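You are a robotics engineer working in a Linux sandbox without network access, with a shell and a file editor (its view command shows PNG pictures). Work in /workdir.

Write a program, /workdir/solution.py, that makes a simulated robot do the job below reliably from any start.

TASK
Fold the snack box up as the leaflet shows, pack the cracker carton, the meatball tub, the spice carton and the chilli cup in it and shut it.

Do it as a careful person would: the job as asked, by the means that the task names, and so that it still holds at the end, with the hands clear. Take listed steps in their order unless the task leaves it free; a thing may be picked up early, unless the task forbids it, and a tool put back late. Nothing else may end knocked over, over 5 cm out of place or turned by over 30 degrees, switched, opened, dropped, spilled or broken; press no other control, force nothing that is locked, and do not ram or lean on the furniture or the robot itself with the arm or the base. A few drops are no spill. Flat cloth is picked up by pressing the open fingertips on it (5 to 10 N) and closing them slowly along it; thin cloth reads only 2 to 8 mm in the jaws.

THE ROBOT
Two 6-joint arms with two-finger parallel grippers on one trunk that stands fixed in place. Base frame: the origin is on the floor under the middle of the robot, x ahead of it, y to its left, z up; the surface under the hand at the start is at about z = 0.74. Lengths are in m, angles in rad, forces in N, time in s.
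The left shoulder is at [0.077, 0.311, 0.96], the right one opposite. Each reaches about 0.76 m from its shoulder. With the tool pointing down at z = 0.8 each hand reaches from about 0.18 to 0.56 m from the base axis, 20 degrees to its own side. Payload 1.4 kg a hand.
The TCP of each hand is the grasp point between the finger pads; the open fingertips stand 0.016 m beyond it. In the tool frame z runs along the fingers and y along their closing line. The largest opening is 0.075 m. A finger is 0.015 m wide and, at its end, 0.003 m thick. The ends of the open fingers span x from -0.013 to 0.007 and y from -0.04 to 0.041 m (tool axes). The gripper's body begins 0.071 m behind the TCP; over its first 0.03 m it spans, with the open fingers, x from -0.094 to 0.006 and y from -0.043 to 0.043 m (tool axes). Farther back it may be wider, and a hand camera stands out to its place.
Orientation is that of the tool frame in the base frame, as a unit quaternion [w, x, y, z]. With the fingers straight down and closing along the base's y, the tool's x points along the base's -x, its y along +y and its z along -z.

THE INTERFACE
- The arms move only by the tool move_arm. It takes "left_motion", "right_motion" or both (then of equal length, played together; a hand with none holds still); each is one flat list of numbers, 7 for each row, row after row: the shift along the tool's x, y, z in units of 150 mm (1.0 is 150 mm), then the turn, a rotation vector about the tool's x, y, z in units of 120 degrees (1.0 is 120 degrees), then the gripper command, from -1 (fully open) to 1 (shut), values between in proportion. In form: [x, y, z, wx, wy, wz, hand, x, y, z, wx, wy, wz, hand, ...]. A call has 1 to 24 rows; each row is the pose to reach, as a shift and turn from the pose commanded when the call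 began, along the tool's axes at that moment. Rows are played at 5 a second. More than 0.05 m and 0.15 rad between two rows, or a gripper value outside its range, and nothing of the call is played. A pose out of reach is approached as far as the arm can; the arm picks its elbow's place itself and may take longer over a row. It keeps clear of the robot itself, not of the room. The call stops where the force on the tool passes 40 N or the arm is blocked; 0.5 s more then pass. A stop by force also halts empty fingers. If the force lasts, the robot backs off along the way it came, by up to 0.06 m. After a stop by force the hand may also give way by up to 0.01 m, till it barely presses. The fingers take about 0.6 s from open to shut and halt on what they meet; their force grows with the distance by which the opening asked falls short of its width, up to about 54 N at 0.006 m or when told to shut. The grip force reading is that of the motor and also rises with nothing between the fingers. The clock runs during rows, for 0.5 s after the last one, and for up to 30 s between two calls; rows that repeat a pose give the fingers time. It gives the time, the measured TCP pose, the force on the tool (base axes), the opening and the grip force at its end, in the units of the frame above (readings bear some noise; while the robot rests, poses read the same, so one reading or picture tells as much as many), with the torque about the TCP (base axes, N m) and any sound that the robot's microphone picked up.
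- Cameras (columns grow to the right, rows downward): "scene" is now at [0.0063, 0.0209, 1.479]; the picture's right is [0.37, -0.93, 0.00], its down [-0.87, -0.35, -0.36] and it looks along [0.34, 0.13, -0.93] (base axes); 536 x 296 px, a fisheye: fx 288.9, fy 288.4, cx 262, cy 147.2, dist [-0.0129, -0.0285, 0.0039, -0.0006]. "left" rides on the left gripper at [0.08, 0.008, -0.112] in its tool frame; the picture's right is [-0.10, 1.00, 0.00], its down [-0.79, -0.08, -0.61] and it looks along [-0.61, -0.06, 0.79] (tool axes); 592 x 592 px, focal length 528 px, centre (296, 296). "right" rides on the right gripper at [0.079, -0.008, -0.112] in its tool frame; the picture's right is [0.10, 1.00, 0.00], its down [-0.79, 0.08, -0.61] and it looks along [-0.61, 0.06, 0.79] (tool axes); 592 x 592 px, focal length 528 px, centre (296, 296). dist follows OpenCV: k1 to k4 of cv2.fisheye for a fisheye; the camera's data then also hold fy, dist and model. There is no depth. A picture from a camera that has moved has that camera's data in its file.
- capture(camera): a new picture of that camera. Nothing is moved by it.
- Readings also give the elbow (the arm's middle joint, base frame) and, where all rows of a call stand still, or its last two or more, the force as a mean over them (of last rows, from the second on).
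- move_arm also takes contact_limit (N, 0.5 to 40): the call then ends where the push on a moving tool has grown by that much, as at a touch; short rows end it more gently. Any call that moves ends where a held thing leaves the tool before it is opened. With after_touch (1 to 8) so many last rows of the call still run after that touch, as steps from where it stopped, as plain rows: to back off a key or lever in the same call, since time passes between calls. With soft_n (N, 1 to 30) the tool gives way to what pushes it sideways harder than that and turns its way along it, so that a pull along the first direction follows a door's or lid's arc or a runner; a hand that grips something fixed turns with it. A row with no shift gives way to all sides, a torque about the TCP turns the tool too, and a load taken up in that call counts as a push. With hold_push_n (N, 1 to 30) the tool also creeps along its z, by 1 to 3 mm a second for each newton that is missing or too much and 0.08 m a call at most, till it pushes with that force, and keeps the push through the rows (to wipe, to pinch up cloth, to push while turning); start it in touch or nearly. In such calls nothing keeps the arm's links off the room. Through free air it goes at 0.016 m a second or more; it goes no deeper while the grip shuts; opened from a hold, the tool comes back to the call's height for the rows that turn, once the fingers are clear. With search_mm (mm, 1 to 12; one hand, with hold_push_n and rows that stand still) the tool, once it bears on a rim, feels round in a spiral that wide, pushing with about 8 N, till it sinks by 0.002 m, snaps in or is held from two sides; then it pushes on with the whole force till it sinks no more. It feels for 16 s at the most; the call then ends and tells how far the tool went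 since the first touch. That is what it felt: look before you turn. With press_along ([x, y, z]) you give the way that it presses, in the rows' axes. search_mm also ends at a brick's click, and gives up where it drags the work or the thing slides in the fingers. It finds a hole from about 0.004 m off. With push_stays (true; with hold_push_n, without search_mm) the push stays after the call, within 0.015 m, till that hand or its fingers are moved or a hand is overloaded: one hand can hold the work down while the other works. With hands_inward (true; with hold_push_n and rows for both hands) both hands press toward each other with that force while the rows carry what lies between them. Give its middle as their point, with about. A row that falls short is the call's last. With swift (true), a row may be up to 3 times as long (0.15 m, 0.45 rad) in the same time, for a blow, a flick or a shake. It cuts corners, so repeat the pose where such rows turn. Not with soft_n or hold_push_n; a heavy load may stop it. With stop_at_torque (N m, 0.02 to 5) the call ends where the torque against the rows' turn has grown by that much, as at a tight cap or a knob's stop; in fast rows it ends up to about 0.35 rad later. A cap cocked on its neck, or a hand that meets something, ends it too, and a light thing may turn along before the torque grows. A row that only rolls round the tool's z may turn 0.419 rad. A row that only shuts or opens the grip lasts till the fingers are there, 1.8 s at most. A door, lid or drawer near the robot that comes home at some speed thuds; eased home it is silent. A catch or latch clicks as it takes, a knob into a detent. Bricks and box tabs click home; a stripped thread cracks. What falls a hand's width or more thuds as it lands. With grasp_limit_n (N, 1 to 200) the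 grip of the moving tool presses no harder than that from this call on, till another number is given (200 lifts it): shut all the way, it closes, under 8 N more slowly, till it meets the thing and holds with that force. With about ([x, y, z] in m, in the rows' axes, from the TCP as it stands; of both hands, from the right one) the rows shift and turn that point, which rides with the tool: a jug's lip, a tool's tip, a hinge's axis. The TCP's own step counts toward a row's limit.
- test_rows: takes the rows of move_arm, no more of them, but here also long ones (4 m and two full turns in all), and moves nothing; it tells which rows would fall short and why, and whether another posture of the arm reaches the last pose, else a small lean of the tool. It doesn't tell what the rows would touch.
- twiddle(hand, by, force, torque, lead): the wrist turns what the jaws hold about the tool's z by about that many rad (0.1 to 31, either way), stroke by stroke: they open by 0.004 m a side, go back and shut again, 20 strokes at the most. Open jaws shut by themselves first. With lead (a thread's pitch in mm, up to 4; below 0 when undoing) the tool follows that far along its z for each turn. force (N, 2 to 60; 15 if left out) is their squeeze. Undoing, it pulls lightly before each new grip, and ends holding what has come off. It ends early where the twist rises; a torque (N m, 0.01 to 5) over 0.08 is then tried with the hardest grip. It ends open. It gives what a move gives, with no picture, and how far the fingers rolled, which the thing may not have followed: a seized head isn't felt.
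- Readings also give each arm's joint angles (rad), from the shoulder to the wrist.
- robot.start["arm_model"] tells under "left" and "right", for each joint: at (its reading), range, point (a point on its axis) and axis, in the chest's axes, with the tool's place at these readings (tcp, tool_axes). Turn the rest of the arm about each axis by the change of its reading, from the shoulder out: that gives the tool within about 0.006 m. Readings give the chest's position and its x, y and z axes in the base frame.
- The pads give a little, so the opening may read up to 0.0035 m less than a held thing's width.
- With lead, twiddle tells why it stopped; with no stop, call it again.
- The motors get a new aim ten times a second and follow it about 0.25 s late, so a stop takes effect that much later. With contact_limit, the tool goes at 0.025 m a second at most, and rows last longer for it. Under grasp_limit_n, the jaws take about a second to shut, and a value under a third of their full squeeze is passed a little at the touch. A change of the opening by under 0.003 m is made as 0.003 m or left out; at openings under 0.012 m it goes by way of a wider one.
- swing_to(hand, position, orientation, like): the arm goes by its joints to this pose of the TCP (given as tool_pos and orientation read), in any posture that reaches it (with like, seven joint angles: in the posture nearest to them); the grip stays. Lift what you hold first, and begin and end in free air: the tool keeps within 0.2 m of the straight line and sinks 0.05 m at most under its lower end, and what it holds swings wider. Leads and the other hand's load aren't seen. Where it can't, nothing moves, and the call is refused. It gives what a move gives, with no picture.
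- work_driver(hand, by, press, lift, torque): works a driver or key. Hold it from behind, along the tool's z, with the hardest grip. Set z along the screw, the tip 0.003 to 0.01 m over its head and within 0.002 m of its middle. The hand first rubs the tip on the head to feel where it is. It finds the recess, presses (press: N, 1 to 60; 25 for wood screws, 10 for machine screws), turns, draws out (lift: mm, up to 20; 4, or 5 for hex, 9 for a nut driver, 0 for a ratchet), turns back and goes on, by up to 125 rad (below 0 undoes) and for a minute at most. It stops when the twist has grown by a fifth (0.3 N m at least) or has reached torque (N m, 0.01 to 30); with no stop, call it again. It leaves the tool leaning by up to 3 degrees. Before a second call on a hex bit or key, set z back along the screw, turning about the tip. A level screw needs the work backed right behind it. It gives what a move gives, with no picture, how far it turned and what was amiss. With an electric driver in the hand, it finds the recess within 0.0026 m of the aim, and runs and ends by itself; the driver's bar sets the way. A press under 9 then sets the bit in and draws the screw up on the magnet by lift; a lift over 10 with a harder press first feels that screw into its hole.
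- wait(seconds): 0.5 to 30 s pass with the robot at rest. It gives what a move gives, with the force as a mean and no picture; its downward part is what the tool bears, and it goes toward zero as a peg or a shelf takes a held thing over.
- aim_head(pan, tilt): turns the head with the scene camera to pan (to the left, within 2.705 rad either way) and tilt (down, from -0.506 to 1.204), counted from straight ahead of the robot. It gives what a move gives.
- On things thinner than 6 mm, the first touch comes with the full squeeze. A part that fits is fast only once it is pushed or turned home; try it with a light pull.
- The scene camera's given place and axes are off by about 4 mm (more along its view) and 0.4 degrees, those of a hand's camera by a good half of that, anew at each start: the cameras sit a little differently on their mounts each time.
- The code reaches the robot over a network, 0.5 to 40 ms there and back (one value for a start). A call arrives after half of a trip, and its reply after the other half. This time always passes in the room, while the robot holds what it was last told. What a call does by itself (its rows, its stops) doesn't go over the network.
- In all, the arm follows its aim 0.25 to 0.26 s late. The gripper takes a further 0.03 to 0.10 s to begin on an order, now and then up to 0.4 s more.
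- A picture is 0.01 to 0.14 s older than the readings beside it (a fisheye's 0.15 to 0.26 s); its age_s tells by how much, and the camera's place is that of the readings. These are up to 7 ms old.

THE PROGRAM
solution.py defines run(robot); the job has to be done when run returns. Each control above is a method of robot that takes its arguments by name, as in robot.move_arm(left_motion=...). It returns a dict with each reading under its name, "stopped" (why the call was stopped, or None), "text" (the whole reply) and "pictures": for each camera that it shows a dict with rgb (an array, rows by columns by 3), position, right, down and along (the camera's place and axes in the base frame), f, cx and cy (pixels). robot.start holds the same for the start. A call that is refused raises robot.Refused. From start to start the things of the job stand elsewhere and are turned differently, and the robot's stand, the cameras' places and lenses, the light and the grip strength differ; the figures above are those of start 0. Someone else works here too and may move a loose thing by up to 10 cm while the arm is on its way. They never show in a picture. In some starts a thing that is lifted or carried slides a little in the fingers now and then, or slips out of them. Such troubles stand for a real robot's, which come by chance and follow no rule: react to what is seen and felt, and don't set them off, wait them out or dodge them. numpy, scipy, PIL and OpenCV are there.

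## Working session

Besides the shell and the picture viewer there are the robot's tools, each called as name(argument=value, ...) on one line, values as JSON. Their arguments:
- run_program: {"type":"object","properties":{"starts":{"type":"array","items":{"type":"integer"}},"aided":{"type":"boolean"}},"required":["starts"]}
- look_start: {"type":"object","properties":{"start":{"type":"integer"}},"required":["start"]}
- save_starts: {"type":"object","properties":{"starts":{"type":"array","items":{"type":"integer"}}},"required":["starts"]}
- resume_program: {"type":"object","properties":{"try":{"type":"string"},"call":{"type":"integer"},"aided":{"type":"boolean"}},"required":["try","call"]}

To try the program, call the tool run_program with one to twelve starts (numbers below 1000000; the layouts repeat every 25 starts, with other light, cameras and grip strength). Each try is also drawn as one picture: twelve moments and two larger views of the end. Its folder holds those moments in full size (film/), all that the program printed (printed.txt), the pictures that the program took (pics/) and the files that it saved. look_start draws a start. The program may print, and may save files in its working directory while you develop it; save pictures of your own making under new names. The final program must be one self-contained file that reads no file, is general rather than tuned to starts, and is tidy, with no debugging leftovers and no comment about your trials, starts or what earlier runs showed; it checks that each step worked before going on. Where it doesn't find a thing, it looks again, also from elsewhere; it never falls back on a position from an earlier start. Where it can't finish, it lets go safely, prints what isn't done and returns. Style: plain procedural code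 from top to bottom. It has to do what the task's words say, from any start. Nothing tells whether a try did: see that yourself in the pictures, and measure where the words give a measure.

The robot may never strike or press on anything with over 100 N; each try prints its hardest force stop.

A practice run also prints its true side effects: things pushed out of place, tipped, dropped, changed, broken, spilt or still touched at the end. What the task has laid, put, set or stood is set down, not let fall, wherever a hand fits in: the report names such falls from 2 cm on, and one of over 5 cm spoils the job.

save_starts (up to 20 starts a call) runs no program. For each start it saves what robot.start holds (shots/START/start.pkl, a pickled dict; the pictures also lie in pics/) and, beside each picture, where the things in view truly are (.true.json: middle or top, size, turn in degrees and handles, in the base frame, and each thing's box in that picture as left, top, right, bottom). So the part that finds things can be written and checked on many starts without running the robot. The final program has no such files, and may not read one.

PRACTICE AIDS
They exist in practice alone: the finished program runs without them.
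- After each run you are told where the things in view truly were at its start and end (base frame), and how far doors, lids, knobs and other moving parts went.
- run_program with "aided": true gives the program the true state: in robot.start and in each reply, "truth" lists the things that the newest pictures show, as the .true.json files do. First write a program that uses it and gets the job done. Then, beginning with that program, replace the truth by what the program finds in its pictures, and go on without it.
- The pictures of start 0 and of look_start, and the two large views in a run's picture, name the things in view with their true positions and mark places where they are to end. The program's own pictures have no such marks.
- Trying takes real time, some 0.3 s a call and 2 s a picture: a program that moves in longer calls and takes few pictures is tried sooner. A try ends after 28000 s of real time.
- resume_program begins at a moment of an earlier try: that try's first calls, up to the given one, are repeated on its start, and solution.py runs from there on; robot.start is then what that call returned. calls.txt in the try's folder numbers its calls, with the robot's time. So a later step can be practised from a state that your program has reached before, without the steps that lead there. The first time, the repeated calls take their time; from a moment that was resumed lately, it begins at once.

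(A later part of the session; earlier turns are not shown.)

```bash
cd /workdir; wc -l src/*.py; cat src/a_arm.py src/b_box.py src/c_route.py
```

```text
  370 src/a_arm.py
  124 src/b_box.py
  109 src/c_route.py
  255 src/d_see.py
  187 src/e_look.py
   76 src/f_survey.py
  119 src/g_hold.py
  266 src/h_fold.py
  118 src/k_job.py
 1624 total
"""Fold the snack box as its leaflet shows, pack the four goods in it and shut it.

Lengths are in mm, angles in degrees (joint angles in rad), forces in N.
The box frame has its origin under the middle of the box's base, y toward the front wall and z up.
"""
import re

import cv2
import numpy as np
from scipy.spatial import KDTree
from scipy.spatial.transform import Rotation

HANDS = ("left", "right")
OTHER = {"left": "right", "right": "left"}
S = {}  # the robot, its last readings and all that has been measured so far


class Trouble(Exception):
    """A step that could not be done."""


# ------------------------------------------------------------------ frames

X, Y, Z = np.eye(3)


def vec(*values):
    return np.array(values, float)


def unit(v):
    return v / np.maximum(np.linalg.norm(v, axis=-1, keepdims=True), 1e-9)


def spin(rotvec):
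    return cv2.Rodrigues(np.array(rotvec, float))[0]


def unspin(matrix):
    return Rotation.from_matrix(matrix).as_rotvec()


def rot(axis, degrees):
    return spin(np.radians(degrees) * np.asarray(axis, float))


def heading(degrees):
    return vec(np.cos(np.radians(degrees)), np.sin(np.radians(degrees)), 0)


def bearing(v):
    return np.degrees(np.arctan2(v[1], v[0]))


def wrap(degrees, period=360):
    return (degrees + period / 2) % period - period / 2


# ------------------------------------------------------------------ arm model

SIDE = {"left": 1, "right": -1}
JOINT_LOW = vec(-2.57, -1.52, 0.35, -1.52, 0.05, -2.04)
JOINT_HIGH = vec(3.0, 2.04, 3.04, 1.52, 3.09, 2.04)
JOINT_POINTS = vec([60, 0, -40.9], [80, 0, 0], [80, 0, 264], [325, 0, 324], [399, 0, 324], [434.4, 0, 324])
LINK_MASS = vec(0, 1.47, 0.98, 0.47, 0.40, 0.6)
LINK_MIDDLE = vec([60, 0, 0], [80, 0, 130], [200, 0, 320], [380, 0, 375], [400, 0, 324], [480, 0, 315])
STIFFNESS = vec(80, 80, 80, 10, 10, 10)  # N m per rad
USUAL_LAG = np.radians([0.2, 0.65, 0.45, 0.45, 0.45, 0.4])  # by which friction holds a joint back
MOST_SHIFT = 84  # with its command much farther off than this, the arm counts as blocked
DOWN = np.diag([-1.0, 1, -1])
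FINGER_END = 16  # beyond the TCP
OPEN = 75


def shoulder(hand):
    return vec(60, 300 * SIDE[hand], 960)


def links(hand, q):
    """Joint points, joint axes, link frames, TCP and tool axes at these joint angles."""
    s = SIDE[hand]
    turn, shift = np.eye(3), vec(0, 300 * s, 960)
    points, axes, frames = [], [], []
    for point, axis, angle in zip(JOINT_POINTS, (-s * Z, Y, Y, Y, s * Z, -s * X), q - vec(0, 0, 1, 0, 1, 0) * np.pi / 2):
        points.append(turn @ point + shift)
        axes.append(turn @ axis)
        turn = turn @ spin(axis * angle)
        shift = points[-1] - turn @ point
        frames.append((turn, shift))
    return np.array(points), np.array(axes), frames, turn @ vec(565.4, 0, 280) + shift, turn @ rot(Y, 90)


def joints_at(hand, tcp, axes):
    """Joint angles for a tool pose; the elbow comes out straight where the pose is too far away."""
    s = SIDE[hand]
    wrist = tcp - axes @ vec(44, 0, 166.4) - shoulder(hand)
    yaw = np.arctan2(wrist[1], wrist[0])
    local = spin(-yaw * Z) @ axes
    sway = np.arcsin(np.clip(local[1, 2], -1, 1))
    pitch = (np.arctan2(-local[2, 2], local[0, 2]) + np.pi / 2) % (2 * np.pi) - np.pi / 2
    out, up = np.hypot(*wrist[:2]) - 20 - 74 * np.cos(pitch), wrist[2] + 74 * np.sin(pitch)
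    far, upper, fore = np.hypot(out, up), 264, np.hypot(245, 60)
    elbow = np.pi - np.arccos(np.clip((upper**2 + fore**2 - far**2) / (2 * upper * fore), -1, 1)) + np.arctan2(60, 245)
    lift = np.arctan2(out, up) - np.arccos(np.clip((upper**2 + far**2 - fore**2) / (2 * upper * far), -1, 1))
    rest = (spin(pitch * Y) @ spin(sway * Z)).T @ local
    roll = np.arctan2(rest[2, 1], rest[1, 1])
    return vec(-s * yaw, lift, elbow, pitch - lift - elbow + np.pi / 2, np.pi / 2 + s * sway, -s * roll)


def weight_torques(hand, q):
    points, axes, frames, _, _ = links(hand, q)
    middles = np.array([turn @ middle + shift for (turn, shift), middle in zip(frames, LINK_MIDDLE)])
    return vec(*[axes[j] @ np.cross(LINK_MASS[j:] @ (middles[j:] - points[j]), -0.00981 * Z) for j in range(6)])


def true_pose(hand, q, errors=None):
    """Where the tool truly is. errors: joint offsets, joint flex, the base's shift and turn."""
    e = S["errors"][hand] if errors is None else errors
    tcp, axes = links(hand, q + e[0:6] + e[6:12] * weight_torques(hand, q))[3:]
    tilt = spin(e[15:18])
    return shoulder(hand) + tilt @ (tcp - shoulder(hand)) + e[12:15], tilt @ axes


def true_joints(hand, tcp, axes):
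    """The joint readings at which the tool truly has this pose."""
    e = S["errors"][hand]
    back = spin(-e[15:18])
    q = joints_at(hand, shoulder(hand) + back @ (tcp - e[12:15] - shoulder(hand)), back @ axes) - e[0:6]
    return q - e[6:12] * weight_torques(hand, q)


# ------------------------------------------------------------------ moving
#
# An aim tells where a fingertip is to be: the middle between the fingertips (finger 0), or the
# inner edge of the one on the tool's +y or -y side (finger 1 or -1), and with what force it pushes.
# The jaws are told to shut by squeeze beyond the width that they are expected to have.


def aim(tip, axes, width=0, finger=0, force=(0, 0, 0), squeeze=0):
    return {"tip": vec(*tip), "axes": axes, "width": width, "finger": finger, "force": vec(*force), "squeeze": squeeze}


def tip_offset(width, finger):
    return vec(0, finger * width / 2, FINGER_END)


def tcp_of(goal):
    return goal["tip"] - goal["axes"] @ tip_offset(goal["width"], goal["finger"])


def joints_for(hand, goal):
    return true_joints(hand, tcp_of(goal), goal["axes"])


def spare(hand, goal):
    """How far (rad) the arm stays from its limits at this aim."""
    q = joints_for(hand, goal)
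    return min((q - JOINT_LOW).min(), (JOINT_HIGH - q).min(), (q[2] - JOINT_LOW[2]) / 2)


def read_pose(hand):
    w, *xyz = S["reply"][hand + "_orientation"]
    return 1000 * vec(*S["reply"][hand + "_tool_pos"]), Rotation.from_quat([*xyz, w]).as_matrix()


def read_joints(hand):
    return joints_at(hand, *read_pose(hand))


def read_width(hand):
    return 1000 * S["reply"][hand + "_gripper_width"]


def read_tip(hand, finger=0):
    tcp, axes = true_pose(hand, read_joints(hand))
    return tcp + axes @ tip_offset(read_width(hand), finger)


def leverage(hand, q, width, finger):
    """Joint torques per newton at the fingertip."""
    points, axes, _, tcp, tool = links(hand, q)
    return np.cross(axes, tcp + tool @ tip_offset(width, finger) - points) / 1000


def read_push(hand, finger=0):
    """The force that the fingertip exerts, from how far the soft joints trail their command."""
    q, trust = read_joints(hand), vec(1, 0.7, 1, 8, 8, 8)
    torques = STIFFNESS * (joints_at(hand, *S["sent"][hand]) - S["sense"][hand] * S["lag"][hand] - q)
    return np.linalg.lstsq(leverage(hand, q, read_width(hand), finger) * trust[:, None], torques * trust, rcond=None)[0]


def call(name, **arguments):
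    reply = getattr(S["robot"], name)(**arguments)
    if "left_tool_pos" in reply:
        S["reply"] = reply
        S["clicks"] += "".join(re.findall(r"heard:.*", reply["text"])).count("click")
    return reply


def adopt(hand, width):
    """Make the pose at which the arm stands its command."""
    S["sent"][hand], S["sense"][hand] = read_pose(hand), np.zeros(6)
    tcp, axes = true_pose(hand, read_joints(hand))
    S["aim"][hand] = aim(tcp + FINGER_END * axes[:, 2], axes, width)
    try:
        call("swing_to", hand=hand, position=S["reply"][hand + "_tool_pos"], orientation=S["reply"][hand + "_orientation"])
    except S["robot"].Refused:
        pass


def steps(start, goals, step, turn):
    """The aims from start through the goals, at most step and turn apart."""
    way = []
    for goal in goals:
        first = tcp_of(start) + start["axes"] @ tip_offset(start["width"], goal["finger"])
        about = unspin(start["axes"].T @ goal["axes"])
        far = max(np.linalg.norm(goal["tip"] - first), np.linalg.norm(tcp_of(goal) - tcp_of(start)))
        pushed = np.linalg.norm(goal["force"] - start["force"])
        count = int(np.ceil(max(far / step, np.degrees(np.linalg.norm(about)) / turn, pushed / 5, 0.01) - 1e-3))
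        for t in np.arange(1, count + 1) / count:
            way.append(aim(first + t * (goal["tip"] - first), start["axes"] @ spin(t * about),
                           start["width"] + t * (goal["width"] - start["width"]), goal["finger"],
                           start["force"] + t * (goal["force"] - start["force"]), goal["squeeze"]))
        start = goal
    return way


def nearest_joints(hand, goal):
    """Joint angles for an aim; where the wrist is at its end, the fingertip keeps its place and the tool its lean less."""
    q = joints_for(hand, goal)
    while ((q < JOINT_LOW) | (q > JOINT_HIGH))[3:].any():
        q[3:] += np.clip(np.clip(q, JOINT_LOW + 1e-3, JOINT_HIGH - 1e-3) - q, -0.03, 0.03)[3:]
        tcp, axes = true_pose(hand, q)
        miss = goal["tip"] - tcp - axes @ tip_offset(goal["width"], goal["finger"])
        q[:3] += np.linalg.lstsq(1000 * leverage(hand, q, goal["width"], goal["finger"])[:3].T, miss, rcond=0.1)[0]
    return q


def commands(hand, way):
    """Tool poses to command along the way, led on by what friction and the wanted force take from the joints."""
    poses, before = [], read_joints(hand)
    most = MOST_SHIFT - np.clip(np.linalg.norm(true_pose(hand, before)[0] - tcp_of(S["aim"][hand])) - 5, 0, 30)
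    for goal in way:
        q = nearest_joints(hand, goal)
        S["sense"][hand] = np.clip(S["sense"][hand] + (q - before) / vec(1, 1, 1, 2, 2, 2) / 0.0006, -1, 1)
        load = leverage(hand, q, goal["width"], goal["finger"]) @ goal["force"] / STIFFNESS
        load /= max(1, np.linalg.norm(links(hand, q + load)[3] - links(hand, q)[3]) / most)
        while abs(load).max() > 0.005 and trunk_room(hand, q + load, goal["width"]) < 12:
            load *= 0.9
        poses.append(links(hand, np.clip(q + S["sense"][hand] * S["lag"][hand] + load, JOINT_LOW, JOINT_HIGH))[3:])
        before = q
    return poses


def play(ways, persist=3, **options):
    """Take one or both hands along ways of equal length; up to persist times they go on after a slip in the jaws."""
    poses = {hand: [S["sent"][hand]] + commands(hand, way) for hand, way in ways.items()}
    rows, places = [], []
    for i in range(len(next(iter(ways.values())))):
        legs = {hand: (p[i + 1][0] - p[i][0], unspin(p[i][1].T @ p[i + 1][1])) for hand, p in poses.items()}
        count = 1 + int(max(max(np.linalg.norm(shift) / 48, np.linalg.norm(about) / 0.145) for shift, about in legs.values()))
        for t in np.arange(1, count + 1) / count:
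            places.append(i)
            rows.append({hand: (poses[hand][i][0] + t * shift, poses[hand][i][1] @ spin(t * about), ways[hand][i])
                         for hand, (shift, about) in legs.items()})
    for first in range(0, len(rows), 24):
        motions = {hand + "_motion": [] for hand in ways}
        for row in rows[first:first + 24]:
            for hand, (tcp, axes, goal) in row.items():
                origin, frame = S["sent"][hand]
                grip = np.clip(1 - 2 * (goal["width"] - goal["squeeze"]) / OPEN, -1, 1)
                motions[hand + "_motion"] += vec(*((tcp - origin) @ frame / 150), *np.degrees(unspin(frame.T @ axes)) / 120, grip).tolist()
        reply = call("move_arm", **motions, **options)
        stopped = reply["stopped"] or ("out of reach" if "out of reach" in reply["text"] else None)
        if stopped:
            where = re.search(r"stopped in row (\d+)", reply["text"])
            last = first + (int(where[1]) if where else len(rows[first:first + 24])) - 1
            recover({hand: goal for hand, (_, _, goal) in rows[min(last, len(rows) - 1)].items()})
            if persist and "left the tool" in reply["text"]:
                return play({hand: way[places[min(last, len(rows) - 1)]:] for hand, way in ways.items()}, persist - 1, **options)
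            raise Trouble("the " + " or ".join(ways) + " arm stopped: " + stopped)
        for hand, (tcp, axes, goal) in row.items():
            S["sent"][hand], S["aim"][hand] = (tcp, axes), goal


def recover(reached):
    """A stop takes the load off both hands; the one that had no part in it bears on again."""
    bearing_on = {hand: [goal] for hand, goal in S["aim"].items() if hand not in reached and goal["force"].any()}
    for hand in HANDS:
        goal = reached.get(hand, S["aim"][hand])
        adopt(hand, goal["width"] - goal["squeeze"])
    if bearing_on:
        play(bearing_on)


def move(hand, goals, step=25, turn=5.5, rest=0, **options):
    way = steps(S["aim"][hand], goals, step, turn)
    play({hand: way + way[-1:] * rest}, **options)


def set_jaws(hand, width):
    move(hand, [dict(S["aim"][hand], width=width, squeeze=0)], rest=2)


def backed(goal, by, **changes):
    """The aim drawn back along the fingers."""
    return dict(goal, tip=goal["tip"] - by * goal["axes"][:, 2], **changes)


def across(v, goal):
    """What is left of v beside the direction in which the aim pushes."""
    return v - unit(goal["force"]) * (v @ unit(goal["force"]))


def work(ways, firm=6, close=2):
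    """Take the soft arms along their ways against what they meet, step by step.

    Each hand pushes as its aim says and, across that, with up to firm more to keep to its way.
    """
    for left in range(len(next(iter(ways.values()))), 0, -1):
        goals = {hand: way[-left] for hand, way in ways.items()}
        for _ in range(4):
            extra = {hand: across(read_push(hand, goal["finger"]), goal) for hand, goal in goals.items()}
            play({hand: [dict(goal, force=goal["force"] + unit(extra[hand]) * min(firm, np.linalg.norm(extra[hand])))]
                  for hand, goal in goals.items()})
            miss = max(np.linalg.norm(across(read_tip(hand, goal["finger"]) - goal["tip"], goal)) for hand, goal in goals.items())
            if miss < (close if left == 1 else 6):
                break
        S["aim"].update(goals)
        if miss > 14:
            raise Trouble("something is in the " + " or ".join(ways) + " hand's way")


def braced(hand, way):
    """Ways for both hands; the other one stays where it holds the box and takes up half of this one's level push."""
    holding = S["aim"][OTHER[hand]]
    return {hand: way, OTHER[hand]: [dict(holding, force=holding["force"][2] * Z - goal["force"] * [0.5, 0.5, 0]) for goal in way]}


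def shove(hand, goals, most, close=4):
    """Push along each aim's force, harder and harder till the fingertip gets there."""
    need = np.linalg.norm(goals[0]["force"])
    for goal in goals:
        along = unit(goal["force"])
        for _ in range(4):
            play(braced(hand, [dict(goal, force=need * along)]))
            miss = (goal["tip"] - read_tip(hand, goal["finger"])) @ along
            need = np.clip(need + 0.2 * miss, 0.01, most)
            if miss < close:
                break
        if miss > 14:
            raise Trouble("what the " + hand + " hand pushes does not give way")


def lean(toward, by, roll=0):
    """Tool axes with the gripper's body leant toward a bearing; at roll 0 the +y finger is on that side."""
    return rot(Z, toward) @ rot(Y, by) @ rot(Z, roll - 90) @ DOWN


def begin(robot):
    S.update(robot=robot, reply=robot.start, sent={}, aim={}, mount={}, lens={}, things={}, calibrated=False, clicks=0, seated=False)
    S["errors"] = {"left": USUAL_ERRORS.copy(), "right": USUAL_ERRORS.copy(), "scene": np.zeros(24)}
    for hand in HANDS:
        (place, axes), (tcp, tool) = picture_pose(robot.start["pictures"][hand]), read_pose(hand)
        S["mount"][hand] = (place - tcp) @ tool, tool.T @ axes
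        S["lens"][hand] = {key: robot.start["pictures"][hand][key] for key in ("f", "cx", "cy")}
    S["lag"] = {hand: USUAL_LAG.copy() for hand in HANDS}
    S["sense"] = {hand: np.zeros(6) for hand in HANDS}
    for hand in HANDS:
        adopt(hand, OPEN)


# ------------------------------------------------------------------ the box

BASE_X, BASE_Y = 91.5, 81.5
EAR_Y, WALL_Y, TOP_Y = 78.2, 130.6, 137.5
WING_X, FLAP_Y = 87.0, 284.0
TABLE, CARD = 740, 3


def mirrored(half):
    return half + [(-x, y) for x, y in half[::-1]]


def panel_table():
    """name: parent, a point of its crease, the way it extends when flat, its outline in the flat blank."""
    table = {
        "base": (None, (0, 0), (0, 1), mirrored([(BASE_X, BASE_Y), (BASE_X, -BASE_Y)])),
        "front wall": ("base", (0, BASE_Y), (0, 1), mirrored([(92.9, WALL_Y), (92.9, BASE_Y)])),
        "wall top": ("front wall", (0, WALL_Y), (0, 1), mirrored([(88.5, TOP_Y), (88.9, WALL_Y)])),
        "inner wall": ("wall top", (0, TOP_Y), (0, 1), mirrored(
            [(34, 183.5), (35, 186.5), (67.5, 186.5), (68.5, 183.5), (85.7, 183.5), (88.5, TOP_Y)])),
        "back wall": ("base", (0, -BASE_Y), (0, -1), mirrored([(BASE_X, -BASE_Y), (BASE_X, -WALL_Y)])),
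        "lid": ("back wall", (0, -WALL_Y), (0, -1), mirrored([(WING_X, -WALL_Y), (WING_X, -FLAP_Y)])),
        "flap": ("lid", (0, -FLAP_Y), (0, -1), mirrored([(82.1, -FLAP_Y), (70.4, -324.7)])),
    }
    for end, s in ENDS.items():
        for name, parent, crease, out, outline in (
                (" side", "base", (BASE_X, 0), (1, 0),
                 [(BASE_X, EAR_Y), (140.4, EAR_Y), (140.4, -EAR_Y), (BASE_X, -EAR_Y)]),
                (" front ear", end + " side", (0, EAR_Y), (0, 1),
                 [(94.7, EAR_Y), (94.7, 137.3), (128.4, 137.3), (138.5, 117.1), (138.4, EAR_Y)]),
                (" back ear", end + " side", (0, -EAR_Y), (0, -1),
                 [(138.4, -EAR_Y), (138.5, -115), (128.4, -135.1), (94.6, -135.1), (94.6, -EAR_Y)]),
                (" wing", "lid", (WING_X, 0), (1, 0),
                 [(WING_X, -137.1), (99.3, -141), (110.3, -152), (119.3, -165.6), (127.8, -182.5), (127.8, -261.5),
                  (WING_X, -277.5)])):
            table[end + name] = (parent, (s * crease[0], crease[1]), (s * out[0], out[1]),
                                 [(s * x, y) for x, y in outline[::s]])
    return table


ENDS = {"far": 1, "near": -1}
PANELS = panel_table()
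CREASES = list(PANELS)[1:]
ROLLED = {"front wall": 90, "wall top": 81, "inner wall": 98}


def family(name):
    """The panel and all that hang on it."""
    return [name] + [member for child in CREASES if PANELS[child][0] == name for member in family(child)]


def curled(curl):
    """How the two creases of the front wall's roll share this angle when nothing presses on them."""
    top = np.interp(curl, (0, 80), (0, 54))
    return {"wall top": top, "inner wall": curl - top}


def is_rolled():
    return bool(S["angles"]["inner wall"] > 90)


def is_locked(name):
    return is_rolled() and (name in ROLLED or "front ear" in name)


def panel_frames(angles):
    """For each panel, the turn and shift that take the flat blank's points to their place in the box frame."""
    frames = {"base": (np.eye(3), np.zeros(3))}
    for name in CREASES:
        parent, crease, out, _ = PANELS[name]
        turn, shift = frames[parent]
        fold, pivot = rot(np.cross([*out, 0], Z), angles[name]), vec(*crease, CARD / 2)
        frames[name] = turn @ fold, shift + turn @ (pivot - fold @ pivot)
    return frames


def on_panel(name, point, changes=None):
    """Box-frame place of a point of the flat blank, as the box stands or with some angles changed."""
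    turn, shift = panel_frames({**S["angles"], **(changes or {})})[name]
    return turn @ np.array(point, float) + shift


def from_box(points):
    x, y, yaw = S["box"]
    return vec(x, y, TABLE) + np.array(points, float) @ rot(Z, yaw).T


def to_box(points):
    x, y, yaw = S["box"]
    return (points - vec(x, y, TABLE)) @ rot(Z, yaw)


def at(tip, axes, width=0, finger=0, force=(0, 0, 0), squeeze=0):
    """An aim given in the box frame."""
    turn = rot(Z, S["box"][2])
    return aim(from_box(tip), turn @ axes, width, finger, turn @ vec(*force), squeeze)


def moved(goal, by, **changes):
    """The aim shifted in the box frame."""
    return dict(goal, tip=goal["tip"] + rot(Z, S["box"][2]) @ vec(*by), **changes)


def tilted(x, y):
    """Tool axes leant toward +x and +y by these angles, the jaws closing along y."""
    along = -unit(vec(np.tan(np.radians(x)), np.tan(np.radians(y)), 1))
    return facing(along, np.cross(along, unit(np.cross(Y, along))))


def facing(along, closing):
    """Tool axes from the direction of the fingers and that of the +y finger."""
    return np.c_[np.cross(closing, along), closing, along]


def pinching(grip, changes=None, width=2, force=(0, 0, 0)):
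    """The aim that has the jaws round a panel; at the card's own width they pinch it.

    grip: the panel and, on the flat blank, the fingertips' place, their bearing and whether the +y finger is on top.
    """
    name, point, pointing, upper = grip
    turn, shift = panel_frames({**S["angles"], **(changes or {})})[name]
    return at(turn @ vec(*point, CARD / 2) + shift, turn @ facing(heading(pointing), upper * Z), width, 0, force, 4 * (width == 2))


# ------------------------------------------------------------------ routes through free air

FINGER_BALLS = vec([0, 11, 6], [0, -5, 7], [-13, -5, 7], [-3, -28, 9], [-30, -28, 9],
                   [-5, -55, 12], [-30, -55, 12], [-58, -55, 12])  # tool x, z and radius
HAND_BALLS = vec(*[[x, y, -88, 22] for x in (-12, -44, -76) for y in (-48, 0, 48)],
                 [-44, 0, -125, 38], [-44, 0, -165, 42], [40, 0, -115, 14], [82, 0, -115, 24])
BALL_GROUPS = [np.arange(*span) for span in ((0, 8), (8, 16), (16, 27), (27, 29), (29, 32), (31, 36), (35, 37))]
ROOM = 18  # that a route keeps from everything


def arm_balls(hand, q, width, true=False):
    """Middles and radii of balls that fill the fingers, the hand, its camera and the arm."""
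    points, _, frames, tcp, axes = links(hand, q)
    if true:
        tcp, axes = true_pose(hand, q)
    x, z, radius = FINGER_BALLS.T
    local = np.vstack([np.c_[x, s * (width / 2 + radius - 4), z, radius] for s in (1, -1)] + [HAND_BALLS])
    arm = [points[4] + 58 * frames[3][0][:, 2], points[4], *np.linspace(points[3], points[2], 5), points[1]]
    return np.vstack([tcp + local[:, :3] @ axes.T, arm]), np.r_[local[:, 3], [45] * len(arm)]


def card_points(spacing=10):
    """Points all over the box as it stands, in the base frame."""
    grid = np.mgrid[-140:141:spacing, -325:187:spacing].reshape(2, -1).T
    points = []
    for name, (turn, shift) in panel_frames(S["angles"]).items():
        outline = np.float32(PANELS[name][3])
        rim = np.linspace(outline, np.roll(outline, 1, 0), 16).reshape(-1, 2)
        flat = np.vstack([rim, grid[((grid > outline.min(0)) & (grid < outline.max(0) - 4)).all(1)]])
        points.append(np.c_[flat, np.ones(len(flat))] @ turn.T + shift)
    return from_box(np.vstack(points))


def off_trunk(middles):
    """How far points are from the trunk's plate and the arms' posts."""
    x, y, z = middles.T
    plate = np.linalg.norm(np.maximum(0, [x - 161, abs(y) - 467, 798 - z, z - 859]), axis=0)
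    return np.minimum(plate, np.hypot(np.maximum(0, np.hypot(x - 67, abs(y) - 300) - 53), np.maximum(0, z - 978)))


def trunk_room(hand, q, width):
    middles, radii = arm_balls(hand, q, width)
    return (off_trunk(middles) - radii)[:-1].min()


def room_around(hand, width):
    """A function that tells how far the arm, at some joint angles, stays from everything known."""
    other = OTHER[hand]
    others, sizes = arm_balls(other, joints_for(other, S["aim"][other]), read_width(other))
    things = KDTree(np.vstack([*S["things"].values(), card_points()]))

    def room(q):
        middles, radii = arm_balls(hand, q, width)
        upper_arm, middles, radii = np.linspace(*middles[-2:], 8), middles[:-1], radii[:-1]
        arms = (np.linalg.norm(middles[:, None] - others, axis=2) - sizes).min(1) - 10
        own = np.linalg.norm(middles[:29, None] - upper_arm, axis=2).min(1) - 45 - radii[:29]
        return min(own.min(), (np.min([things.query(middles)[0], middles[:, 2] - TABLE, off_trunk(middles), arms], axis=0) - radii).min())

    return room


def joint_steps(first, last, size):
    count = 1 + int(np.linalg.norm((last - first) * vec(1.4, 1.4, 1.2, 1, 1, 1)) / size)
    return np.linspace(first, last, count + 1)[1:]


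def route(hand, first, last, width):
    """Joint angles by way of which the arm gets from first to last without touching anything, or None."""
    room = room_around(hand, width)
    ends = [(q, room(q) - 2) for q in (first, last)]

    def free(a, b):
        return all(room(q) > min([ROOM] + [near + 25 * np.linalg.norm(q - end) for end, near in ends])
                   for q in joint_steps(a, b, 0.04)[::-1])

    def raised(q, by):
        tcp, axes = links(hand, q)[3:]
        return np.clip(joints_at(hand, tcp + by * unit(Z - axes[:, 2]), axes), JOINT_LOW + 0.1, JOINT_HIGH - 0.1)

    if free(first, last):
        return [last]
    chance, trees = np.random.default_rng(0), ([[first]], [[last]])
    for attempt in range(600):
        tree, facing_tree = trees[attempt % 2], trees[1 - attempt % 2]
        chain = tree[0] if attempt < 6 else tree[chance.integers(len(tree))]
        q = raised(chain[-1], 50 * (1 + attempt // 2) if attempt < 6 else 30) + (attempt >= 6) * chance.normal(0, 0.22, 6)
        if (q > JOINT_LOW + 0.08).all() and (q < JOINT_HIGH - 0.08).all() and q[2] > 0.5 and free(chain[-1], q):
            tree.append(chain + [q])
            nearest = min(facing_tree, key=lambda c: np.linalg.norm(c[-1] - q))
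            if free(q, nearest[-1]):
                return (chain + [q] + nearest[::-1])[::1 - 2 * (attempt % 2)][1:]
    return None


def swing(hand, goal, rest=0):
    """Go round everything to an aim in free air; the grip stays."""
    now, q = S["aim"][hand], joints_for(hand, S["aim"][hand])
    stations = route(hand, q, joints_for(hand, goal), read_width(hand))
    if stations is None:
        raise Trouble("no free way for the " + hand + " hand")
    way = []
    for first, last in zip([q] + stations, stations):
        for q in joint_steps(first, last, 0.14):
            tcp, axes = true_pose(hand, q)
            way.append(aim(tcp + FINGER_END * axes[:, 2], axes, now["width"], squeeze=now["squeeze"]))
        way.append(way[-1])
    play({hand: way[:-1] + way[-1:] * rest})
```

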